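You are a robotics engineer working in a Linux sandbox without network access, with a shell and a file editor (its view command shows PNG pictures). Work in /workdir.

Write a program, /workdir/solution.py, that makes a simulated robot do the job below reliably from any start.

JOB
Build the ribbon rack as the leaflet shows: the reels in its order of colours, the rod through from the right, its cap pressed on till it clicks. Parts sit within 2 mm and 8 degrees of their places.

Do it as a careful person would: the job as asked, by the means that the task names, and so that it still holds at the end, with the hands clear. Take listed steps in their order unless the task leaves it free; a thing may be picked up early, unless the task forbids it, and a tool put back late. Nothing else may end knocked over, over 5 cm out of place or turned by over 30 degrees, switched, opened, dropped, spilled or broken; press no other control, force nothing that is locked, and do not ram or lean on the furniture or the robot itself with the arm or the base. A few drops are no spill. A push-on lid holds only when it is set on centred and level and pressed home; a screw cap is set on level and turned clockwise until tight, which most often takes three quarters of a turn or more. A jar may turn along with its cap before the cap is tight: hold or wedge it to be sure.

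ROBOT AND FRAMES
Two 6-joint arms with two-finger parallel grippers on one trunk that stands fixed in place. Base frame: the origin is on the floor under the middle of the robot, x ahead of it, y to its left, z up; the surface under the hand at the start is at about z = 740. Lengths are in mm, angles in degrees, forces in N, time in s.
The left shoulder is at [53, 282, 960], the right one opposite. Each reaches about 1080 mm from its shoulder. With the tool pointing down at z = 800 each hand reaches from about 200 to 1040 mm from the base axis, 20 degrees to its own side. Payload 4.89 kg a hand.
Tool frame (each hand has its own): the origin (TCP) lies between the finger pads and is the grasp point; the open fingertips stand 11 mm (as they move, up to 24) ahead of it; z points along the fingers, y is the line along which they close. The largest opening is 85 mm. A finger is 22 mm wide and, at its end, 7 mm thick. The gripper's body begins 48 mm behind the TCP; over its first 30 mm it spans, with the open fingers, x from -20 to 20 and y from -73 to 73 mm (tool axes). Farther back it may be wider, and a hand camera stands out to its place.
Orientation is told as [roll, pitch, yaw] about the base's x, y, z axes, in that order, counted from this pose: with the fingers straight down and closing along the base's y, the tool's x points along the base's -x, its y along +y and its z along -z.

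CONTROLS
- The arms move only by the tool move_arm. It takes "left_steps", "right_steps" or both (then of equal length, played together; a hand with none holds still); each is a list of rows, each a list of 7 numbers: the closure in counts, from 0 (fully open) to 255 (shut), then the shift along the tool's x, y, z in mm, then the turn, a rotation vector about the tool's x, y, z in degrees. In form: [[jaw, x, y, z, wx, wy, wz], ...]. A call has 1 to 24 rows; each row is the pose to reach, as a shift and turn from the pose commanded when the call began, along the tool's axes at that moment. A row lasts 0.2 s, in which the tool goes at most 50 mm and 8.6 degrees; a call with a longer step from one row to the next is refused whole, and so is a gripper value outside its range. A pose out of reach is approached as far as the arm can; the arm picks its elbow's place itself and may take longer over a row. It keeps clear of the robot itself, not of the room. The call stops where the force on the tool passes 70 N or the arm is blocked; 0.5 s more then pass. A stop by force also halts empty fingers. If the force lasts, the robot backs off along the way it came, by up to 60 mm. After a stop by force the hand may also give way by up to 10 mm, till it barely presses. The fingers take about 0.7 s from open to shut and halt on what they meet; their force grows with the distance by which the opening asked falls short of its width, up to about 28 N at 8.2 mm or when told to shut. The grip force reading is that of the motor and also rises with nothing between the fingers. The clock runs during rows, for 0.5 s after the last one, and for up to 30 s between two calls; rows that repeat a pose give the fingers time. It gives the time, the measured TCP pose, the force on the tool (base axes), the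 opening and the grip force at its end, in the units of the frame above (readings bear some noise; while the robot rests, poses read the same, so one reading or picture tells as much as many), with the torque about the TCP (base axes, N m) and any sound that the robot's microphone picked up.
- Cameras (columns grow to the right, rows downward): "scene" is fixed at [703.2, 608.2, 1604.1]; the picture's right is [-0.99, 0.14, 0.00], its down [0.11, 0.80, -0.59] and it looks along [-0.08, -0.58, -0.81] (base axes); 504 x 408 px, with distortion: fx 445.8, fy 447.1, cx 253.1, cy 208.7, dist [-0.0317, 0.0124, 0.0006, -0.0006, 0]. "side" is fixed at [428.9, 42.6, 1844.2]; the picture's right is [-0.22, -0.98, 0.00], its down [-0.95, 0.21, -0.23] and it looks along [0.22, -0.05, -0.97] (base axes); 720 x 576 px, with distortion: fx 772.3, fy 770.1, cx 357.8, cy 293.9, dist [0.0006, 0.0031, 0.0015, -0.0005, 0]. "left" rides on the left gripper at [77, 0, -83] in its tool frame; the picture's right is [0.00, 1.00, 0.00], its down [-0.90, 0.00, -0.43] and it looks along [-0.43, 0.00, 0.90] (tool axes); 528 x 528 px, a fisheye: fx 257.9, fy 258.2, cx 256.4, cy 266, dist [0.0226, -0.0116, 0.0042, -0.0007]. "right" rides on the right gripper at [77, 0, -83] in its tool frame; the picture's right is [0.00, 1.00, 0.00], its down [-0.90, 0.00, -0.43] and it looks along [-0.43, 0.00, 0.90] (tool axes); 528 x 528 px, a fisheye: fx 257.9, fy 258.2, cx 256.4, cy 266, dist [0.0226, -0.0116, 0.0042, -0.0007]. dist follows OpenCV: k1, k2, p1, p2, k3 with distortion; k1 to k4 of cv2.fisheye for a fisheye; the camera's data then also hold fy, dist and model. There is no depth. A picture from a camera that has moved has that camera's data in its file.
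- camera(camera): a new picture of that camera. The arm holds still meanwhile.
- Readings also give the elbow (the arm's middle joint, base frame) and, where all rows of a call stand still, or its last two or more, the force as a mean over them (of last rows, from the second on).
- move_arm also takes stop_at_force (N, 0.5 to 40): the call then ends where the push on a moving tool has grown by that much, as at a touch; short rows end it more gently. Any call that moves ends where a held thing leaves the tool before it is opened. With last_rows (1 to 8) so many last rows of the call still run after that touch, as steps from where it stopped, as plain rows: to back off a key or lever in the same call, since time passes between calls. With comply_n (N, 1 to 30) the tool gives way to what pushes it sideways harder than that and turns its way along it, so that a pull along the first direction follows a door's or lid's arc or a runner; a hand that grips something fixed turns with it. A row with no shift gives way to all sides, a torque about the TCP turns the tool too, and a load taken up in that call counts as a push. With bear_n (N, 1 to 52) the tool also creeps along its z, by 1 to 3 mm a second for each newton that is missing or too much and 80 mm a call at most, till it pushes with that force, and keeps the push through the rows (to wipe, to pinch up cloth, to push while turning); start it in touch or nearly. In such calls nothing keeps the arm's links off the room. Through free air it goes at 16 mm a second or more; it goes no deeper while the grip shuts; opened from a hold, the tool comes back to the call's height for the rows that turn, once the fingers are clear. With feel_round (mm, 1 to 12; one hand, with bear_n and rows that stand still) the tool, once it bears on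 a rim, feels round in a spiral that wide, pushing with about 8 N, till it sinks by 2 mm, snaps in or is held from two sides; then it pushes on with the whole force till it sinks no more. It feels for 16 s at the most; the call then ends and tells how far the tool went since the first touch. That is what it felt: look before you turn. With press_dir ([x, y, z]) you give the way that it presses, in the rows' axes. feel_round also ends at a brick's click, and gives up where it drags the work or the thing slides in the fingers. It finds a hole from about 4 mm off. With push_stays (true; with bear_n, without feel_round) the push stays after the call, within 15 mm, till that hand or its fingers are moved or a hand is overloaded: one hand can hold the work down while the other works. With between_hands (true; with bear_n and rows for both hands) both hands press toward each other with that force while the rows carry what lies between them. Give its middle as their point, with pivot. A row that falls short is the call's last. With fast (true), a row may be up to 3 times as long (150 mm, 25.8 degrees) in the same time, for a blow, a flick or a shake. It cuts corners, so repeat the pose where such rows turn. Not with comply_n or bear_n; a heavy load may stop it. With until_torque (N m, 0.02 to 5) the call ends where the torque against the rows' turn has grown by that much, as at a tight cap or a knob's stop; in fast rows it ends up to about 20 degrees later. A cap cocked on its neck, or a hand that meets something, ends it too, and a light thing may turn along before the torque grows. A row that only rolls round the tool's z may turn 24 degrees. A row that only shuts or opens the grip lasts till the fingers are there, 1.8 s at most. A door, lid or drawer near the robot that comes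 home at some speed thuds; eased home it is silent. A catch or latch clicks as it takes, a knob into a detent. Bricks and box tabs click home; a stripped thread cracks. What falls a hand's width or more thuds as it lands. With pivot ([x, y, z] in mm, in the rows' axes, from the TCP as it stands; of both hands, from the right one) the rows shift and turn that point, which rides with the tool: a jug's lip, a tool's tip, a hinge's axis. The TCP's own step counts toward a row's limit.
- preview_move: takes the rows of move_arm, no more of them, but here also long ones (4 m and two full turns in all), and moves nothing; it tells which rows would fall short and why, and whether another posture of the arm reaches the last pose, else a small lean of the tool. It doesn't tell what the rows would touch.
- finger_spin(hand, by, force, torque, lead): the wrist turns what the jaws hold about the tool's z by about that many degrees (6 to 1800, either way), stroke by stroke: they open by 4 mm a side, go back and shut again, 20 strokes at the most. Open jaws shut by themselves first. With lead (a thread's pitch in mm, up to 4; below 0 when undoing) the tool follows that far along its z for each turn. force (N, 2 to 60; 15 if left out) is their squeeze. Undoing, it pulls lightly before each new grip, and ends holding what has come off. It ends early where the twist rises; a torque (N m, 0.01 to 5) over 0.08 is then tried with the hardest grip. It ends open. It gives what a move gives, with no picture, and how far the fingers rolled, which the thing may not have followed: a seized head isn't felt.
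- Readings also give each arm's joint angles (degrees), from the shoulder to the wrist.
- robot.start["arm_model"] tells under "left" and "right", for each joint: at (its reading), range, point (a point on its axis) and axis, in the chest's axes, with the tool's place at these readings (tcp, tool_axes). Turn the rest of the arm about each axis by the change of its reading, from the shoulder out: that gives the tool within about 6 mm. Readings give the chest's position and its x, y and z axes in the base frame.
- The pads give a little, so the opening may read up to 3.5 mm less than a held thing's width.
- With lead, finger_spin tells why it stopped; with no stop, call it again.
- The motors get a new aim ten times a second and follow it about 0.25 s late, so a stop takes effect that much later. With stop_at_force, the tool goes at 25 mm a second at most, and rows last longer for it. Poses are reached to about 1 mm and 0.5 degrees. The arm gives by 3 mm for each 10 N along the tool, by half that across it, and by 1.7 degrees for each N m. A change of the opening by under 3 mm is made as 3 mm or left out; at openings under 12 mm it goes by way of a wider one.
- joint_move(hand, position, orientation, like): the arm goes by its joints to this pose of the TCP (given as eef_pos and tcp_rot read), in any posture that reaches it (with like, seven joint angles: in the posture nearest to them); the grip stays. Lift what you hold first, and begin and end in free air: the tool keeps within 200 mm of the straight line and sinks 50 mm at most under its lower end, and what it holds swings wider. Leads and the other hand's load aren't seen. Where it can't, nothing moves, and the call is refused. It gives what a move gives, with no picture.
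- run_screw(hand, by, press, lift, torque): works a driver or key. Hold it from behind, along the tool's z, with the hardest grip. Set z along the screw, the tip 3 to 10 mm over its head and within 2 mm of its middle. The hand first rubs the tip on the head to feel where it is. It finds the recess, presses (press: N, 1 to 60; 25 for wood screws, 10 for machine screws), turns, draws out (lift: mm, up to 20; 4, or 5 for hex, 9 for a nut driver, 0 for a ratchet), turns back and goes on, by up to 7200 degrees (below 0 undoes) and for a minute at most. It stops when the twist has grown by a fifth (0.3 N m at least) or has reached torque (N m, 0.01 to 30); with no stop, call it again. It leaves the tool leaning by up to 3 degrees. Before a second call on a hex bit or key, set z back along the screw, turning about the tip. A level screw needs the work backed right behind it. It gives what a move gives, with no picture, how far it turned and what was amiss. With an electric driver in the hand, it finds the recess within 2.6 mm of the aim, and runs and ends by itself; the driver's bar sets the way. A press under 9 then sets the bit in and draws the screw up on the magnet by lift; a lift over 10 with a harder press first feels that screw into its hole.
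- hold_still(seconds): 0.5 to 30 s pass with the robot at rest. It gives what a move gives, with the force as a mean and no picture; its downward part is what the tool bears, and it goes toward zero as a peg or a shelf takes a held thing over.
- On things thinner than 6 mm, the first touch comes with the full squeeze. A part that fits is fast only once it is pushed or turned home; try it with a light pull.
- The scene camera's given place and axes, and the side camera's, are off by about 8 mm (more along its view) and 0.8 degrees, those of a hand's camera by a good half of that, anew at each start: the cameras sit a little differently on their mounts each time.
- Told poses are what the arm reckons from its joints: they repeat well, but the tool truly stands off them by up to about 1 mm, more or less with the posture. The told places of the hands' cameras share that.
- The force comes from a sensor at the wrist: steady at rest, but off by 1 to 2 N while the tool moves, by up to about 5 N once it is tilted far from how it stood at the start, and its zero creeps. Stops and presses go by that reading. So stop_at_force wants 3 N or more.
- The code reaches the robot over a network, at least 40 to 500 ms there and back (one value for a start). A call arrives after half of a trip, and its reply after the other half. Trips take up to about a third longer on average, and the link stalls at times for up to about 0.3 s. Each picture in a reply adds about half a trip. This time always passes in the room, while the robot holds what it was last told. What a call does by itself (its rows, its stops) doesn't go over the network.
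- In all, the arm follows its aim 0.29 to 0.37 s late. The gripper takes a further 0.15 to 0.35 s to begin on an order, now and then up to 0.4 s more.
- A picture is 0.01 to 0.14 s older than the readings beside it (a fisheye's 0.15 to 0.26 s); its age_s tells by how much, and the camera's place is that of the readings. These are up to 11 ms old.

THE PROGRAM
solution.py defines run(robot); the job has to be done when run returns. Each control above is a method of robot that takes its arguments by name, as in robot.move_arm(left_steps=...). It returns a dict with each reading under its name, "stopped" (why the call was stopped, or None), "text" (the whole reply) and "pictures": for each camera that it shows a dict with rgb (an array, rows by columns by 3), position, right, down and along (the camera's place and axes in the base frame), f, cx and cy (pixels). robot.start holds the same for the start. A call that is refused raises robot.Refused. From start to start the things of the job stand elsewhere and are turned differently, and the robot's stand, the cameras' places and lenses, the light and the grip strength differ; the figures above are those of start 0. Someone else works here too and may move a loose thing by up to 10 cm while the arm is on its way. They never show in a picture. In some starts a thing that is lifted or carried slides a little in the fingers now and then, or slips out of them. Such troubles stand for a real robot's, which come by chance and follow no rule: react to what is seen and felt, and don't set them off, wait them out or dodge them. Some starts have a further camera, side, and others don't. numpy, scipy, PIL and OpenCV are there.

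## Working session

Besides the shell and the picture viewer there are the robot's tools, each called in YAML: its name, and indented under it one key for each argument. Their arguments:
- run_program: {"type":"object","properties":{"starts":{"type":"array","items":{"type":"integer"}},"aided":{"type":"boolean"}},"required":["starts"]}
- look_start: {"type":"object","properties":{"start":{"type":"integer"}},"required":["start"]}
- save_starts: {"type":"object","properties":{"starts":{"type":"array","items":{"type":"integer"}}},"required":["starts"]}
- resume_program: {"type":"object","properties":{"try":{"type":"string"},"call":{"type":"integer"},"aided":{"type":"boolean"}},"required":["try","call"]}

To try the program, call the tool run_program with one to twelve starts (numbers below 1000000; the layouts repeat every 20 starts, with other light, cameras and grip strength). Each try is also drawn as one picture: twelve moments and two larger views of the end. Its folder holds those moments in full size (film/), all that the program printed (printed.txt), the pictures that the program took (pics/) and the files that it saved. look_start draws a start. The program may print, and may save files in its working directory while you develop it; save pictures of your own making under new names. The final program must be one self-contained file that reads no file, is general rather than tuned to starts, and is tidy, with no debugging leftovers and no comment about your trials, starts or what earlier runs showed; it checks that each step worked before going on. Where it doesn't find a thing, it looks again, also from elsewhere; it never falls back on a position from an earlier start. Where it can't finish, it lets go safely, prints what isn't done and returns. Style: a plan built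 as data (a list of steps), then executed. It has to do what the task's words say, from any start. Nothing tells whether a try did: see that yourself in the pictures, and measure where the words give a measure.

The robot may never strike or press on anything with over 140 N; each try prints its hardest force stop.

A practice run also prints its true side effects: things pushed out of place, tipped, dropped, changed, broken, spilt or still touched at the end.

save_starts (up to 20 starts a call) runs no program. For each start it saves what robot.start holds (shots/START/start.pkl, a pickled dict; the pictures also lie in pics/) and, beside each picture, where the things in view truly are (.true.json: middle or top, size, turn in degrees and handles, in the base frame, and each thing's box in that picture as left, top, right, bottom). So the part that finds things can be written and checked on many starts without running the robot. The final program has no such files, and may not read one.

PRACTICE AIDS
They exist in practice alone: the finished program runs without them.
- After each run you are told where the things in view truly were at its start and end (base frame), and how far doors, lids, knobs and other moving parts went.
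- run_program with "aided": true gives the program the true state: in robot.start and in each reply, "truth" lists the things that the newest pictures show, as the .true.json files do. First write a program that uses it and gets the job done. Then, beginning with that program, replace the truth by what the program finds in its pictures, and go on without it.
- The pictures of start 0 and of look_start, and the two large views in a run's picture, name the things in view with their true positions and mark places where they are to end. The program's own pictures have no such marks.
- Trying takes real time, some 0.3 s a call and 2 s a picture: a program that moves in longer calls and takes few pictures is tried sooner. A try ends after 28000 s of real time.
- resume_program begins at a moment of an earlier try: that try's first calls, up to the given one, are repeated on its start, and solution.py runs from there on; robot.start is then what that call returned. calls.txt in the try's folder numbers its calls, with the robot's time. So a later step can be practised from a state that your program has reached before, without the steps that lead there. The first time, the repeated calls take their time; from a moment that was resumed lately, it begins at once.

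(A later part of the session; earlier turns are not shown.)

```bash
cd /workdir && cat src/80_steps.py src/90_plan.py
```

```text
# --------------------------------------------------------------------------
# The steps. Each one checks its own result and raises Setback if it is wrong.
# --------------------------------------------------------------------------
LIGHT_GUARD = 4.0                   # N, less than it takes to shove the full rack
HARDEST_PRESS = 52.0                # N on the cap
CLOSEST_PRESS = 294.0               # mm between the hands; any closer, and there is no cap between them


def spot(bench, thing, views):
    """Finds a thing that lies in its usual way."""
    guesses = bench.search(thing, views, thing.kind.rests[:1])
    if guesses and guesses[0].merit > SURE:
        bench.note(thing, guesses[0].pose)
    else:
        bench.find(thing)


def survey(bench):
    """Finds the table and the kit, and calibrates the hands' cameras on the base."""
    things = bench.things
    for thing in things.values():
        thing.pose = thing.leeway = None
    views = bench.overview()
    middle, foot = find_table(views)
    bench.table = middle[0] - 390, foot[0] + 170, middle[1] - 585, middle[1] + 585
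    bench.note(bench.room, on_table(*foot, 0))
    spot(bench, bench.base, views)
    angles = (-80, 25), (-35, 50), (0, 5), (45, 35), (90, 15)
    close = (bench.look_at(hand, bench.base.middle, 230, yaw if hand is bench.right else -yaw, slant)
             for hand in (bench.right, bench.left) for yaw, slant in angles)
    bench.note(bench.base, calibrate(bench.hands, close, bench.base, [bench.room]))

    full = Thing("holder", FULL_HOLDER, "wood")
    spot(bench, full, views)
    bench.note(things["holder"], full.pose)
    sort_plates(bench, [full.pose @ pose(slot) for slot in HOLDER_SLOTS], views)
    sort_reels(bench, views)
    spot(bench, things["ruler"], views)
    spot(bench, things["rod"], views)
    rod = things["rod"].pose
    bench.note(things["stand"], on_table(*place(rod, (-116, 0, 0))[:2], heading(rod)))
    spot(bench, things["cap"], views)


def sort_plates(bench, slots, views):
    """The two darkest plates in the holder are the cheeks."""
    search = Search(Thing("plate", DIVIDER), views, [])

    def lightness(slot):
        top = place(slot, np.c_[np.zeros(12), arc(14, (0, 48), step=30)])
        return np.median([sample(views[v].tones, views[v].project(top))[:, 2] for v in search.best_views(top[0], 3)])

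    slots = sorted(slots, key=lightness)
    for kind, own in ((CHEEK, slots[:2]), (DIVIDER, slots[2:])):
        plates = [thing for thing in bench.things.values() if thing.kind is kind]
        for plate, slot in zip(plates, sorted(own, key=lambda slot: slot[1, 3])):
            bench.note(plate, slot, LOOSE)


def name_reels(bench, errors):
    """The reel that each of some sightings is, given their colour errors; no reel is named twice."""
    table = np.array([list(row.values()) for row in errors]).reshape(-1, len(RIBBONS))
    return {row: bench.reels[column] for row, column in zip(*linear_sum_assignment(table ** 2))}


def sort_reels(bench, views):
    """Finds the reels by their shape, then tells them apart by colour."""
    any_reel, found = Thing("reel", REEL), []
    for guess in bench.search(any_reel, views, REEL.rests[:1]):
        if guess.merit > SURE and all(gap(guess.pose, other)[0] > 40 for other in found):
            found.append(guess.pose)
    search = Search(any_reel, views, [])
    for row, reel in name_reels(bench, [search.colour_errors(at) for at in found]).items():
        bench.note(reel, found[row])
    for reel in bench.reels:
        if reel.leeway is None:
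            bench.find(reel)


def well_placed(at):
    return abs(wrap(heading(at) + 90)) < 20 and 500 < at[0, 3] < 790 and abs(at[1, 3]) < 160 and at[2, 2] > 0.999


def face_base(bench):
    """Stands the base with its pegs toward the robot, where both hands reach both of its ends."""
    base = bench.base
    if well_placed(base.pose):
        return
    skyline = bench.skyline(base)
    footprint = np.array(list(itertools.product(np.linspace(-1, 1, 27), np.linspace(-1, 1, 11), [0])))

    def crowding(at):
        return sum(weight * sample(skyline, TableMap.cells(place(at, footprint * (127 + margin, 53 + margin, 0)))).any()
                   for margin, weight in ((0, 1e4), (15, 150), (35, 80)))

    places = itertools.starmap(on_table, itertools.product(range(520, 760, 15), range(-135, 136, 15), (-102, -90, -78)))
    goal = min(places, key=lambda at: crowding(at) + gap(at, on_table(640, 0, -90))[0] + 5 * abs(heading(at) + 90))
    errand = BASE.pinches[0], [goal], 18 * Z
    grip = take(bench, base, *errand)
    if grip:
        set_down(bench, grip.hand, goal)
    else:
        move_aside(bench, base, lambda at: choose_grip(bench, base, at, *errand))
    if not well_placed(base.pose):
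        raise Setback("the base does not face the robot")


def hand_for(bench, x):
    return bench.right if x > 0 else bench.left


def rack_views(bench, x):
    """Pictures of the rack about a place along it, from the front and from above."""
    x = np.clip(x, -80, 80)
    target, ahead = place(bench.base.pose, (x, AXIS_Y, AXIS_Z)), heading(bench.base.pose) + 90
    views = [bench.look_at(hand_for(bench, x), target, 215, ahead + yaw, slant)
             for yaw, slant in ((x / 5, 50), (0, 8))]
    bench.sight(bench.base, views, 2, 1)
    return views


def is_seated(bench, thing, views):
    """Looks whether a part is in its seat, with more pictures where the given ones leave a doubt."""
    if not (views and bench.shows_in_rack(thing, views) and sits(bench, thing)):
        if not bench.shows_in_rack(thing, rack_views(bench, thing.home[0, 3])):
            bench.lose(thing)
    seated = thing.leeway is not None and sits(bench, thing)
    thing.seat = inverse(bench.base.pose) @ thing.pose if seated else None
    return seated


def check_seat(bench, thing, views=None):
    if not is_seated(bench, thing, views):
        bench.done.discard(thing.name)
        raise Setback(f"the {thing.name} does not sit in its place")


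def leaning(bench, thing):
    """A plate that has jammed aslant in its slot would stand in the way of the reels to come."""
    only_plates = all(part.kind in PLATES for part in bench.riders(bench.base))
    return only_plates and seat_error(bench, thing)[1] > 2


def clear_seat(bench, thing):
    """Lays out on the table any reel that has got into another one's place."""
    for other in bench.known(thing):
        if other.kind is thing.kind is REEL and gap(other.pose, bench.base.pose @ thing.home)[0] < 20:
            move_aside(bench, other, lambda at: abs(at[2, 0]) > 0.9)


def seat_part(bench, thing):
    """Sets a cheek, a divider, a reel or the ruler into the base."""
    if sits(bench, thing, (4, 4, 4)) and is_seated(bench, thing, None) and not leaning(bench, thing):
        return
    for _ in range(3):
        clear_seat(bench, thing)
        grip = fetch(bench, thing)
        let_in(bench, grip)
        thing.pose = bench.base.pose @ thing.home
        views = [release(bench, grip.hand, LOOSE)]
        bench.sight(bench.base, views, 2, 1)
        check_seat(bench, thing, views)
        if not leaning(bench, thing):
            return


def thirds(parts):
    """The middle of each third of the rack, and the parts that belong there."""
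    return [(x, [part for part in parts if abs(part.home[0, 3] - x) < 41]) for x in (-80, 0, 80)]


def inspect(bench):
    """Looks the whole rack over; the step of a part that is amiss comes due again."""
    seats, errors = [], []
    for x, parts in thirds(bench.riders(bench.base)):
        views = rack_views(bench, x)
        for part in parts:
            check_seat(bench, part, views)
            if leaning(bench, part):
                bench.done.discard(part.name)
            if part.kind is REEL:
                seats.append(part.seat)
                errors.append(bench.searcher(part, views).colour_errors(part.pose))
                errors[-1][part.paint] *= 0.9
    mistaken = {reel: seats[row] for row, reel in name_reels(bench, errors).items() if reel.seat is not seats[row]}
    for reel, seat in mistaken.items():
        bench.lose(reel)
        bench.note(reel, bench.base.pose @ seat, LOOSE)
    if mistaken:
        raise Setback("the reels are not in the leaflet's order")


def rack_x(bench, at):
    return (inverse(bench.base.pose) @ at)[0, 3]


def watch_rod(bench, hand):
    """Pictures of the rod's way in, by the hand that holds it and by the other one."""
    mouth = place(bench.base.pose, (CHEEK_FACE + 30, AXIS_Y, AXIS_Z))
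    ahead, watcher = heading(bench.base.pose) + 90, bench.other(hand)
    views = [bench.look_at(watcher, mouth, 220, ahead + yaw, slant) for yaw, slant in ((-40, 20), (-15, 62))]
    return views + [hand.look()]


def tip_inside(bench, rod):
    x, y, z = place(inverse(bench.base.pose) @ rod.pose, -ROD_LENGTH * X)
    return -200 < x < CHEEK_FACE + 3 and np.hypot(y - AXIS_Y, z - AXIS_Z) < 14


def feed_rod(bench, grip):
    """Leads the held rod through the holes as far as the fingers can go; the other hand watches the base."""
    hand, rod, watcher = grip.hand, grip.hand.load, bench.other(grip.hand)
    stages = np.linspace(ROD_LENGTH - 15, grip.short, 4)
    for nudge in 2 * NUDGES:
        out = min(ROD.approach[0], rack_x(bench, rod.pose) - CHEEK_FACE)
        line_up(bench, grip, (out, *nudge), lambda: watch_rod(bench, hand))
        bench.look_at(watcher, place(bench.base.pose, (-50, 0, 30)), 240, heading(bench.base.pose) + 80, 45)
        aims, before = [tool_at(bench, grip, (stage, *nudge)) for stage in stages if stage < out], bench.base.pose
        for aim in aims:
            stopped = hand.move(aim, mm=5, guard=LIGHT_GUARD)
            bench.sight(bench.base, [watcher.look()], 5, 1)
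            if stopped or not close_by(before, bench.base.pose, 3, 1):
                break
        if rack_x(bench, rod.pose) - CHEEK_FACE < ROD.short + 3:
            return
        hand.move(shifted(hand.tool, 25 * rod.pose[:3, 0]), mm=5)
    raise Setback("the rod does not pass the holes")


def upright(bench, hand, x, z):
    """The tool pointing down over the rod's axis, with the camera toward the middle of the rack."""
    outward = 1 if hand is bench.right else -1
    return bench.base.pose @ pose((x, AXIS_Y, z), np.diag([-outward, outward, -1.0]))


def pusher(bench, hand, x):
    """The tool's pose with the side of the shut fingers at x on the rod's axis."""
    return upright(bench, hand, x, AXIS_Z + fingertip(0) - 11) @ pose(-11 * X)


def push_knob(bench):
    """The right hand's shut fingers push the rod's knob up to the cheek, and stay behind it."""
    hand, rod = bench.right, bench.things["rod"]
    hand.set_jaw(0)
    bench.travel(hand, pusher(bench, hand, rack_x(bench, rod.pose) + KNOB_LENGTH + 12))
    hand.move(pusher(bench, hand, CHEEK_FACE + KNOB_LENGTH - 1.5), mm=4, guard=LIGHT_GUARD)
    rod.pose = bench.base.pose @ pose((rack_x(bench, hand.tool) - 11 - KNOB_LENGTH, AXIS_Y, ROD_Z))


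def step_back(bench, hand):
    """Draws pushing fingers back from the rack's end and lifts them."""
    back = hand.tool @ pose(-10 * X)
    hand.move(back, shifted(back, 60 * Z), mm=15)


def thread_rod(bench, rod):
    """Leads the rod in from the right and pushes it home."""
    if not sits(bench, rod, (ROD.short + 10, 2, 3)):
        grip = fetch(bench, rod, [bench.right])
        hand = grip.hand
        if tip_inside(bench, rod):
            hand.move(tool_at(bench, grip, (rack_x(bench, rod.pose) - CHEEK_FACE, 0, 0)), mm=3)
        else:
            bench.travel(hand, tool_at(bench, grip, ROD.approach))
        try:
            feed_rod(bench, grip)
        except Setback:
            if hand.load:
                depth = CHEEK_FACE + ROD.approach[0] - rack_x(bench, rod.pose)
                hand.move(shifted(hand.tool, max(0, depth) * rod.pose[:3, 0]), mm=5)
            raise
        release(bench, hand, LOOSE)
    push_knob(bench)
    step_back(bench, bench.right)
    check_seat(bench, rod)


def start_cap(bench, cap):
    """Takes the cap and slips it over the rod's tip, with the other hand behind the knob."""
    grip = fetch(bench, cap, [bench.left])
    bench.travel(grip.hand, tool_at(bench, grip, CAP.approach))
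    push_knob(bench)
    bench.right.backing = True
    for nudge in 2 * NUDGES:
        line_up(bench, grip, np.add(CAP.approach, (0, *nudge)))
        grip.hand.move(tool_at(bench, grip, (-grip.short, *nudge)), mm=2.5, guard=GUARD)
        if seat_error(bench, cap)[0][0] > -CAP.short:
            return release(bench, grip.hand, LOOSE)
        grip.hand.move(tool_at(bench, grip, (CAP.approach[0], *nudge)), mm=5)
    raise Setback("the cap does not go over the rod")


def squeeze(bench):
    """Both hands' shut fingers close in on cap and knob till the cap clicks, then draw back."""
    link, axis = bench.left.link, bench.base.pose[:3, 0]

    def advance(mm):
        link.call("move_arm", **{f"{hand.side}_steps": [[SHUT, mm, 0, 0, 0, 0, 0]] * 2 for hand in bench.hands})
        return np.subtract(bench.right.reading("force"), bench.left.reading("force")) @ axis / 2

    unloaded, gone = advance(-2), 0
    while not link.clicked and gone < 26 and gap(bench.left.tool, bench.right.tool)[0] > CLOSEST_PRESS:
        gone += 0.8
        if abs(advance(0.8) - unloaded) > HARDEST_PRESS:
            break
    advance(-gone - 5)


def press_cap(bench, cap):
    """Sets the cap on the rod's left end and presses it on till it clicks."""
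    hand = bench.left
    if sits(bench, cap, (CAP.short + 3, 1, 1)):
        push_knob(bench)
        bench.right.backing = True
    else:
        start_cap(bench, cap)
    if not bench.shows_in_rack(cap, rack_views(bench, -CHEEK_X)):
        bench.lose(cap)
        raise Setback("the cap has not stayed on the rod")
    hand.set_jaw(0)
    bench.travel(hand, pusher(bench, hand, rack_x(bench, cap.pose) - CAP_LENGTH - 10))
    hand.move(pusher(bench, hand, -CHEEK_FACE - CAP_LENGTH), mm=2.5, guard=3)
    squeeze(bench)
    bench.right.backing = False
    for pressing in bench.hands:
        step_back(bench, pressing)
    check_seat(bench, cap)
    if not hand.link.clicked:
        raise Setback("the cap has not clicked")


def slide(bench, part):
    """Takes a reel, or the cap with the rod, by its rim and slides it along the axis to its place."""
    hand, width = hand_for(bench, part.home[0, 3]), part.kind.pinches[0].width
    beside, height = -19 * (part.kind is CAP), AXIS_Z + fingertip(width) - 9
    tool = upright(bench, hand, rack_x(bench, part.pose) + beside, height)
    hand.set_jaw(width + 12)
    bench.travel(hand, shifted(tool, 45 * Z))
    if not hand.move(tool, mm=5, guard=GUARD):
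        hand.fingers(width - 3)
        hand.move(upright(bench, hand, part.home[0, 3] + beside, height + 0.4), mm=1)
        hand.fingers(width + 10)
    hand.move(shifted(hand.tool, 45 * Z), mm=20)


def centre_parts(bench):
    """Brings back the rod and the reels where threading and pressing have shifted them."""
    for x, parts in thirds([thing for thing in bench.things.values() if thing.kind in (CAP, REEL)]):
        for _ in range(5):
            views = rack_views(bench, x)
            astray = [p for p in parts if bench.shows_in_rack(p, views) and abs(seat_error(bench, p)[0][0]) > 1.1]
            if not astray:
                break
            for part in reversed(astray):
                slide(bench, part)
        else:
            raise Setback(f"the {astray[0].name} does not stay in its place")


# --------------------------------------------------------------------------
# The plan, in the leaflet's order
# --------------------------------------------------------------------------
@dataclass
class Step:
    title: str                      # for a part, its name
    action: callable
    seat: np.ndarray = None         # the part's place in the rack


PLAN = [
    Step("finding the kit", survey),
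    Step("standing the base", face_base),
    Step("left cheek", seat_part, pose((-CHEEK_X, AXIS_Y, SLOT_FLOOR))),
    Step("right cheek", seat_part, pose((CHEEK_X, AXIS_Y, SLOT_FLOOR))),
    *(Step(f"divider {n}", seat_part, pose(((n - 3.5) * PITCH, AXIS_Y, SLOT_FLOOR))) for n in range(1, 7)),
    Step("the check before the reels", inspect),
    *(Step(f"{colour} reel", seat_part, pose(((n - 3) * PITCH, AXIS_Y, AXIS_Z))) for n, colour in enumerate(RIBBONS)),
    Step("the check before the rod", inspect),
    Step("rod", thread_rod, pose((CHEEK_FACE, AXIS_Y, ROD_Z))),
    Step("cap", press_cap, pose((-CHEEK_FACE - 1.7, AXIS_Y, ROD_Z))),
    Step("ruler", seat_part, pose((0, PEG_Y, BASE_TOP))),
    Step("centring rod and reels", centre_parts),
]
ATTEMPTS = 15


def free_hands(bench):
    for hand in bench.hands:
        hand.backing = False
        hand.move(shifted(hand.tool, max(0, TABLE + 140 - hand.tool[2, 3]) * Z), mm=25)
    for hand in bench.hands:
        if hand.load:
            put_away(bench, hand)


def recover(bench):
    """After a setback: lifts the hands, empties the fingers and finds what is lost."""
    free_hands(bench)
    if PLAN[0].title in bench.done:
        for thing in bench.things.values():
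            if thing.leeway is None:
                bench.find(thing)


def withdraw(bench):
    with contextlib.suppress(Setback):
        free_hands(bench)
    for hand in bench.hands:
        with contextlib.suppress(Setback):
            bench.park(hand)


def carry_out(bench, step):
    if step.seat is None:
        step.action(bench)
    else:
        bench.things[step.title].home = step.seat
        step.action(bench, bench.things[step.title])
    bench.done.add(step.title)


def run(robot):
    bench, setbacks, troubled = Bench(robot), collections.Counter(), False
    while due := [step for step in PLAN if step.title not in bench.done]:
        if setbacks[due[0].title] == ATTEMPTS:
            break
        try:
            if troubled:
                recover(bench)
            carry_out(bench, due[0])
            troubled = False
        except Setback as setback:
            print(f"{due[0].title}: {setback}")
            setbacks[due[0].title] += 1
            troubled = True
    withdraw(bench)
    print("not done: " + ", ".join(step.title for step in due) if due else "the rack is built")
```

```bash
cd /workdir && cat src/50_bench.py src/60_grips.py
```

```text
# --------------------------------------------------------------------------
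# The bench: what stands where, and how the hands get about and look at it
# --------------------------------------------------------------------------
PARKED = pose((420, -520, 1020), DOWN)
HEADROOM, ARMS_APART = 12.0, 180.0
SHOWN = 0.55                        # share of a part's edges that show when it is there


class Bench:
    def __init__(self, robot):
        link = Link(robot)
        self.left, self.right = self.hands = Hand(link, "left"), Hand(link, "right")
        things = [Thing("leaflet", ROOM), Thing("base", BASE, "wood"), Thing("holder", HOLDER),
                  Thing("stand", STAND), Thing("rod", ROD, "dark"), Thing("cap", CAP, "dark"),
                  Thing("ruler", RULER, "brass")]
        things += [Thing(f"{side} cheek", CHEEK, "dark") for side in ("left", "right")]
        things += [Thing(f"divider {n}", DIVIDER, "pale") for n in range(1, 7)]
        self.reels = [Thing(f"{colour} reel", REEL, colour) for colour in RIBBONS]
        self.things = {thing.name: thing for thing in things + self.reels}
        self.base, self.room = self.things["base"], self.things["leaflet"]
        self.table = None           # x and y ranges of the table top
        self.done = set()           # titles of the steps that are done
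        self.askew = itertools.cycle((0, 30, -30))      # each search looks from other sides than the last
        self.chance = np.random.default_rng(0)

    def known(self, *without):
        placed = (t for t in self.things.values() if t.pose is not None and t not in without)
        return [t for t in placed if t.leeway is not None or t is self.base]

    def riders(self, thing):
        """The parts that go with a thing: for the base, those that sit in it."""
        return [t for t in self.things.values() if t.seat is not None and thing is self.base]

    def surroundings(self, thing, *without):
        """What a search for a thing takes as given; the stand may have moved with the rod."""
        return self.known(thing, *self.riders(thing), *[self.things["stand"]] * (thing.kind is ROD), *without)

    def searcher(self, thing, views):
        whole, riders = thing, self.riders(thing)
        if riders:
            shape = Shape().add(thing.shape, pose())
            for part in riders:
                shape.add(part.shape, part.seat)
            whole = Thing("rack", Kind(shape.done(), thing.kind.rests), thing.paint)
        return Search(whole, views, self.surroundings(thing))

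    def other(self, hand):
        return self.right if hand is self.left else self.left

    def note(self, thing, at, leeway=RESTING):
        """Records where a thing is; what sits in the base goes with the base."""
        thing.pose, thing.leeway = at, leeway
        for part in self.riders(thing):
            part.pose = at @ part.seat

    def lose(self, thing):
        thing.leeway = thing.seat = None
        self.done.discard(thing.name)

    # ---- room to move ----

    def skyline(self, *without):
        """How high things stand on the table map, each made wider by the headroom."""
        heights = np.zeros(TableMap.SIZE, np.float32)
        hulls = [place(t.pose, hull) for t in self.known(*without) for hull in t.kind.zone.hulls]
        for hull in sorted(hulls, key=lambda h: h[:, 2].max()):
            if hull[:, 2].max() < TABLE + 300:
                outline = cv2.convexHull(TableMap.cells(hull).astype(np.int32))
                cv2.fillConvexPoly(heights, outline, float(hull[:, 2].max() - TABLE))
        return TableMap.widened(heights, HEADROOM)

    def arm_room(self, hand, tool, skyline):
        """Clearance of the arm behind a tool pose; below 0 where it does not reach."""
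        posture = hand.posture(tool)
        if posture.strain > 1:
            return -1.0
        under = posture.joints[:, None] + LINK_RADIUS * BOWL
        over = under[..., 2] - TABLE - sample(skyline, TableMap.cells(under), cv2.INTER_NEAREST)
        return min(over.min(), self.off_the_room(posture.joints) - LINK_RADIUS) - 8

    def off_the_room(self, points):
        return ROOM.zone.distance(place(inverse(self.room.pose), points)).min()

    def clearance(self, shape, poses, *without):
        """Least distance of a shape at some poses from the known things, up to 12 mm."""
        margins = {thing: 8 * (thing is self.room) for thing in self.known(*without)}
        return min([12] + [clearance(shape, poses, t.kind.zone, t.pose, 12 + m) - m for t, m in margins.items()])

    def travel(self, hand, goal):
        """Goes to a pose, as high over the table as the things on the way demand."""
        if not self.other(hand).busy:
            self.park(self.other(hand))
        self.cross(hand, goal)

    def park(self, hand):
        if gap(hand.tool, hand.sided(PARKED))[0] > 20:
            self.cross(hand, hand.sided(PARKED))

    def way_through(self, hand, *stops):
        """The way through some poses, lifted over the things on the table, and whether it keeps clear of the room."""
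        skyline, points = self.skyline(hand.load), hand.shape.points[::2]
        if hand.load:
            points = np.vstack([points, place(hand.held, hand.load.shape.points)])
        path, needs = np.vstack([hand.sweep(*leg) for leg in zip(stops, stops[1:])]), []
        for tool in path:
            body = np.vstack([place(tool, points), *(hand.posture(tool).joints[:, None] + LINK_RADIUS * BOWL)])
            ground = TABLE + sample(skyline, TableMap.cells(body), cv2.INTER_NEAREST)
            needs.append(max(0, (ground + HEADROOM - body[:, 2]).max()))
        needs = maximum_filter1d(needs, 7)
        lifts = np.minimum(np.maximum.accumulate(needs), np.maximum.accumulate(needs[::-1])[::-1])
        way = [shifted(tool, lift * Z) for tool, lift in zip(path, lifts)]
        way = [*way[:-1:3], way[-1], stops[-1]]
        room = min(min(self.off_the_room(place(tool, points)),
                       self.off_the_room(hand.posture(tool).joints) - LINK_RADIUS) for tool in way)
        return way, room > 6

    def inward(self, tool):
        """The nearest pose over the open table, where the hand has room to turn."""
        x0, x1, y0, y1 = self.table
        return pose(np.clip(tool[:3, 3], (x0, y0 + 170, TABLE), (x1 - 330, y1 - 170, np.inf)), tool[:3, :3])

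    def cross(self, hand, goal):
        """Goes to a pose: straight, else round by the open table; slowly and guarded where that is tight too."""
        for _ in range(3):
            way, clear = self.way_through(hand, hand.tool, goal)
            if not clear:
                way, clear = self.way_through(hand, hand.tool, self.inward(hand.tool), self.inward(goal), goal)
            if hand.move(*way, guard=None if clear else 15):
                break
            if close_by(hand.tool, goal, 3, 1.5):
                return
        raise Setback(f"the {hand.side} hand did not get where it was sent")

    # ---- looking ----

    def viewpoint(self, hand, target, distance, yaw, slant):
        """The free pose nearest to one whose camera looks at a point along yaw, slanted from straight down."""
        skyline, options = self.skyline(), []
        for turned, leaned, farther in itertools.product(range(-180, 180, 15), (0, 12, -12, 25, 40), (0, 50, 110)):
            tool = turn(Z, yaw + turned) @ turn(Y, 25 - slant - leaned) @ pose(axes=DOWN)
            tool = shifted(tool, target - place(tool @ CAMERA, (0, -0.1 * distance, distance + farther)))
            options.append((abs(turned) + 2 * abs(leaned) + farther, tool))
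        shape, other = gripper_shape(85), self.other(hand)
        bulky = [(ROOM.zone, self.room.pose)] + [(other.shape, other.tool)] * other.busy
        other_arm = other.posture(other.tool if other.busy else other.sided(PARKED)).joints[:, None]
        for _, tool in sorted(options, key=lambda option: option[0]):
            points = place(tool, shape.points)
            over = points[:, 2] - TABLE - sample(skyline, TableMap.cells(points), cv2.INTER_NEAREST)
            if (over.min() > 15 and self.arm_room(hand, tool, skyline) > 10
                    and norm(hand.posture(tool).joints - other_arm, axis=2).min() > ARMS_APART
                    and all(clearance(shape, [tool], *obstacle, 30) >= 30 for obstacle in bulky)):
                return tool
        raise Setback(f"the {hand.side} hand finds no place to look from")

    def look_at(self, hand, target, distance, yaw, slant):
        hand.set_jaw(0 if hand.load else 85)
        self.travel(hand, self.viewpoint(hand, np.asarray(target, float), distance, yaw, slant))
        return hand.look()

    def overview(self):
        """Pictures from high up, before anything is known of the table."""
        views = []
        for hand, (inner, outer) in ((self.right, (-180, -460)), (self.left, (100, 380))):
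            hand.set_jaw(85)
            for x, y in ((500, inner), (760, inner), (760, outer), (500, outer)):
                hand.move(pose((x, y, 975), DOWN))
                views.append(hand.look())
            hand.move(hand.sided(PARKED))
        return views

    def scan(self, askew):
        """Pictures of the whole table top, out to its corners."""
        x0, x1, y0, y1 = self.table
        columns = (self.right, y0 + 440), (self.right, y0 + 140), (self.left, y1 - 440), (self.left, y1 - 140)
        return [self.look_at(hand, (x, y, TABLE), 300, askew, 12) for hand, y in columns for x in (x0 + 190, x1 - 180)]

    def refined(self, thing, views, at, leeway):
        """A fit of a thing from a pose that is close to the true one."""
        guess = Guess(thing.shape, at, leeway, self.base.pose[:3, :3])
        fit(views, [guess], [(t.shape, t.pose) for t in self.known(thing)], (3, 2, 1.5))
        return guess

    def shows(self, thing, views, mm, degrees, any_way=True):
        """Tells whether the views show a thing about where it was, and if so updates its pose."""
        search = self.searcher(thing, views)
        guess = search.near(thing.pose, mm, degrees, thing.leeway)
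        if any_way and guess.quality < 0.7 and thing is not self.base:
            rival = search.at(thing.kind.spot(thing.pose), thing.kind.rests)
            rival.merit -= self.doubt(thing, rival, search)
            guess = rival if rival.merit > max(SURE, guess.merit + 0.1) else guess
        if guess.likely:
            self.note(thing, guess.pose, guess.leeway)
            if thing is self.base:
                level = on_table(*guess.pose[:2, 3], heading(guess.pose))
                self.note(thing, self.refined(thing, views, level, SETTLED).pose)
        return guess.likely

    def sight(self, thing, views, mm=4, degrees=3, any_way=True):
        """Updates a thing's pose from some views; it counts as lost if they do not show it."""
        if not self.shows(thing, views, mm, degrees, any_way):
            self.lose(thing)
            raise Setback(f"the {thing.name} is not where it was")

    def in_rack(self, thing, views):
        """The best fit of a part at its place in the rack."""
        starts = (self.base.pose @ nudged(thing.home, np.array([x, 0, 0, 0, lean, 0]), 6 * Z)
                  for x in thing.kind.track for lean in thing.kind.sway)
        guess = max((self.refined(thing, views, at, SEATED) for at in starts), key=lambda guess: guess.quality)
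        guess.merit, guess.leeway = SURE + (guess.quality - SHOWN) * (1 if guess.quality > SHOWN else 3), LOOSE
        return guess

    def shows_in_rack(self, thing, views):
        """Tells whether the views show a part at its place in the rack, and if so notes it there."""
        guess = self.in_rack(thing, views)
        if guess.merit > SURE:
            self.note(thing, guess.pose, LOOSE)
        return guess.merit > SURE

    def shows_held(self, hand, views):
        """Tells whether the views show the hand's load, and if so notes how it lies in the fingers."""
        thing = hand.load
        guess = self.searcher(thing, views).near(thing.pose, 4, 6, thing.kind.slip, hand.tool[:3, :3])
        if guess.likely:
            thing.pose, hand.held = guess.pose, inverse(hand.tool) @ guess.pose
        return guess.likely

    def measure(self, hand, views):
        """Finds the held part and the base; a hand over the rack stands back if its load hides too much."""
        if not self.shows_held(hand, views):
            raise Setback(f"the {hand.load.name} does not show in the fingers")
        if hand.load.kind is ROD:
            self.sight(self.base, views, 2, 1)
        elif not self.shows(self.base, views, 2, 1):
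            here = hand.tool
            self.sight(self.base, [self.look_at(hand, self.base.middle, 290, heading(here) + 180, 25)], 2, 1)
            self.travel(hand, here)

    def search(self, thing, views, rests, last=None):
        """Fits of a thing at the likeliest spots on the table, or round a pose that it last had; the best first."""
        area, spots = TableMap.area(*self.table), [] if last is None else [thing.kind.spot(last)]
        for around in spots:
            area &= TableMap.area(*np.repeat(around, 2) + (-150, 150, -150, 150))
        search = self.searcher(thing, views)
        spots += search.spots(area, 16 if thing.paint is None else 6 if rests else 5, 0 if rests else 25)
        guesses = [search.at(spot, rests) for spot in spots]
        if last is not None and rests and thing is not self.base:
            guesses += [search.near(last, 4, 4, LOOSE), search.below(last)]
        if thing.home is not None and thing.kind in PLATES:
            guesses.append(search.tipped(self.base.pose @ thing.home))
        if thing.home is not None:
            guesses.append(self.in_rack(thing, views))
        for guess in guesses:
            guess.merit -= self.doubt(thing, guess, search)
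        return sorted(guesses, key=lambda guess: -guess.merit)

    def doubt(self, thing, guess, search):
        """What speaks against a fit: a wrong colour, or a place that is off the table or taken up already."""
        x0, x1, y0, y1 = self.table
        middle = place(guess.pose, thing.shape.middle)[:2]
        outside = norm(middle - np.clip(middle, (x0 + 20, y0), (x1, y1)))
        sunk = 0 if guess.leeway is RESTING else TABLE - place(guess.pose, thing.shape.corners)[:, 2].min()
        slotted = sunk < -3 and (abs(guess.pose[2, 0]) < 0.2 if thing.kind in PLATES else thing.kind is RULER)
        holders = [self.base, self.things["holder"]] if slotted else []
        others = self.surroundings(thing, self.room, *holders)
        overlap = -min([0] + [clearance(thing.kind.bulk, [guess.pose], t.kind.bulk, t.pose) for t in others])
        buried = search.buried(guess.pose[None])[0]
        errors = search.colour_errors(guess.pose) if thing.paint in RIBBONS else {thing.paint: 0}
        colour = max(0, errors[thing.paint] - 32) / 15 + max(0, errors[thing.paint] - min(errors.values()) - 2) / 10
        return outside / 10 + max(0, sunk - 2) / 4 + max(0, overlap - 3) / 4 + 4 * max(0, buried - 0.42) + colour

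    def likeliest(self, thing, views, last=None, tumbled=True):
        """The best fit of a thing as it would rest, or else as it may have tumbled."""
        guesses = self.search(thing, views, thing.kind.rests, last)
        if tumbled and thing is not self.base and all(guess.merit < SURE + 0.5 for guess in guesses):
            guesses += self.search(thing, views, None, last)
        nothing = Guess(thing.shape, pose(), LOOSE)
        return max([nothing] + guesses, key=lambda guess: guess.merit + 0.1 * (guess.leeway is RESTING))

    def look_round(self, thing, last, views, askew):
        """Looks for a thing near a pose, from up to three sides; gives the best fit and adds to the views."""
        target = np.r_[thing.kind.spot(last), TABLE + 20]
        hand, inward = (self.left, -1) if target[1] > 0 else (self.right, 1)
        for side in (0, 90, -90):
            views.append(self.look_at(hand, target, 240, side * inward + askew, 15 if side else 5))
            if thing is not self.base and self.base.leeway is not None and norm(target - self.base.middle) < 220:
                self.shows(self.base, views, 8, 4)
            best = self.likeliest(thing, views, last, tumbled=side != 0)
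            if best.merit > SURE if side else best.merit > SURE + 0.3 and best.leeway is RESTING:
                break
        return best

    def find(self, thing):
        """Looks for a lost thing: where it was last seen, then all over the table, then closely where it may be."""
        views, askew = [], next(self.askew)
        best = None if thing.pose is None else self.look_round(thing, thing.pose, views, askew)
        if not best or best.merit <= SURE:
            best = self.likeliest(thing, views + self.scan(askew))
        if 0.4 < best.merit <= SURE:
            best = self.look_round(thing, best.pose, [], askew)
        if best.merit <= SURE:
            raise Setback(f"the {thing.name} is nowhere to be seen")
        self.note(thing, best.pose, best.leeway)


# --------------------------------------------------------------------------
# Choosing a grip that suits both where a part lies and where it is to go
# --------------------------------------------------------------------------
STEEPEST = 66.0                     # greatest tilt of the tool
LOOK_FROM = 50.0                    # height over a grip from which the part is looked at


@dataclass
class Grip:
    hand: Hand
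    tool: np.ndarray                # the tool's pose in the part's frame
    start: np.ndarray               # the part's pose now, rolled to suit if it is round
    goal: np.ndarray                # the part's pose where it is to go
    short: float                    # how far short of the goal the fingers have to let go
    cost: float


def tilt(tools):
    return np.degrees(np.arccos(np.clip(-tools[..., 2, 2], -1, 1)))


def holds_of(pinch):
    """Tool poses in the part's frame, and how far down the list of holds each one is."""
    tools, ranks = [], []
    for (rank, (x, z, bite)), angle, flip in itertools.product(enumerate(pinch.holds), range(96), pinch.flips):
        reach = pose((0, 0, bite - fingertip(pinch.width)))
        tools.append(pinch.frame @ pose((x, 0, z)) @ turn(Y, 3.75 * angle) @ turn(Z, flip) @ reach)
        ranks.append(rank)
    return np.array(tools), np.array(ranks)


def pad_contact(pinch, tool, bite):
    """Length of the patch over which the pads bear on the part, some way in from their tips."""
    x0, x1, z0, z1 = pinch.face
    x, z = np.meshgrid(np.arange(x0, x1 + 0.1, 0.5), np.arange(z0, z1 + 0.1, 0.5))
    local = place(inverse(tool) @ pinch.frame, np.c_[x.ravel(), 0 * x.ravel(), z.ravel()])
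    tip = fingertip(pinch.width)
    under = local[(np.abs(local[:, 0]) < 10.5) & (local[:, 2] < tip - bite) & (local[:, 2] > tip - 36)]
    return norm(np.ptp(under, axis=0)) if len(under) else 0.0


def tightness(room, least):
    return np.inf if room < least else 0.04 * max(0, 7 - room) ** 2


def choose_grip(bench, thing, start, pinch, goals, way, hands=None):
    """The cheapest grip that brings a thing from a pose to one of some goals along a last way, or None."""
    kind, skyline = thing.kind, bench.skyline(thing)
    holds, ranks = holds_of(pinch)
    perched = bench.clearance(kind.shape, [start], thing) < 3
    starts = np.array([start @ turn(X, roll) for roll in range(0, 360 if kind.round else 1, 15)])
    goals = np.array(goals)
    picking, placing = (tilt(poses[:, None] @ holds) for poses in (starts, goals))
    costs = ((picking[:, None] / 30) ** 2 + (placing[None] / 30) ** 2 + 0.4 * ranks
             + np.where((picking[:, None] > STEEPEST) | (placing[None] > STEEPEST), np.inf, 0))
    shut, loose, wide = (gripper_shape(opening) for opening in (pinch.width, pinch.loose, pinch.wide))

    @functools.lru_cache(maxsize=None)
    def raised(s, h):
        """The hold, lifted clear of what the part lies on."""
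        tool = starts[s] @ holds[h]
        lift = max(0, TABLE + 1.2 - place(tool, shut.corners)[:, 2].min())
        if kind.round and picking[s, h] > 45 and abs(start[2, 0]) > 0.9:
            lift = max(lift, 0.2 * np.ptp(pinch.face[:2]))
        if perched:
            lack = 1.8 - bench.clearance(shut, [shifted(tool, lift * Z)], thing)
            lift += lack if 0 < lack < 12 else 0
        return tuple(np.round(starts[s][2, :3] * lift, 1))

    @functools.lru_cache(maxsize=None)
    def contact_cost(h, lift):
        hold = shifted(holds[h], lift)
        length = pad_contact(pinch, hold, 3 if kind.round else 0.5)
        fouled = min(clearance(fingers, [hold], kind.shape, pose()) for fingers in (loose, wide))
        return np.inf if length < 5 or fouled < 0.8 else (8 / length) ** 2

    @functools.lru_cache(maxsize=None)
    def pick_cost(s, h):
        tool = starts[s] @ shifted(holds[h], raised(s, h))
        if any(gap(tool, old)[0] < 6 and gap(tool, old)[1] < 12 for old in thing.spurned):
            return np.inf
        column = [shifted(tool, up * Z) for up in (0, 12, 28, LOOK_FROM)]
        return tightness(bench.clearance(wide, column, thing), 1.0)

    @functools.lru_cache(maxsize=None)
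    def place_cost(g, h, lift):
        tool = goals[g] @ shifted(holds[h], lift)

        def room_to_let_go(short):
            at = shifted(tool, short * unit(way))
            room = bench.clearance(loose, [at], thing)
            fits = place(at, shut.corners)[:, 2].min() > TABLE + 0.5 and room > (1.5 if kind.short < 20 else 5)
            return room * fits

        if not room_to_let_go(kind.short):
            return np.inf, 0
        short = next(short for short in np.linspace(0, kind.short, 12) if room_to_let_go(short))
        rest = [shifted(tool, share * way) for share in (0.3, 0.6, 1) if share * norm(way) > short]
        room = min(room_to_let_go(short), bench.clearance(shut, rest, thing))
        return tightness(room, 0.8) + 1.5 * short / kind.short, short

    @functools.lru_cache(maxsize=None)
    def arm_cost(hand, at_goal, index, h, lift):
        tool = (goals if at_goal else starts)[index] @ shifted(holds[h], lift)
        ends = tool, shifted(tool, way if at_goal else LOOK_FROM * Z)
        if min(bench.arm_room(hand, end, skyline) for end in ends) < 0:
            return np.inf
        return max(hand.posture(end).strain for end in ends) ** 6 + max(0, hand.sided(tool)[1, 3]) / 200

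    best = Grip(None, None, None, None, 0, 40.0)
    for s, g, h in zip(*np.unravel_index(np.argsort(costs, axis=None), costs.shape)):
        if costs[s, g, h] >= best.cost:
            break
        lift = raised(s, h)
        for hand in (hands or bench.hands) if pick_cost(s, h) < np.inf else ():
            cost = costs[s, g, h] + pick_cost(s, h)
            for extra in (lambda: arm_cost(hand, False, s, h, lift), lambda: contact_cost(h, lift),
                          lambda: arm_cost(hand, True, g, h, lift), lambda: place_cost(g, h, lift)[0]):
                cost += extra() if cost < best.cost else 0
            if cost < best.cost:
                hold = shifted(holds[h], lift)
                cost += abs(hand.posture(starts[s] @ hold).roll - hand.posture(goals[g] @ hold).roll) / 300
            if cost < best.cost:
                best = Grip(hand, hold, starts[s], goals[g], place_cost(g, h, lift)[1], cost)
    return best if best.hand else None
```

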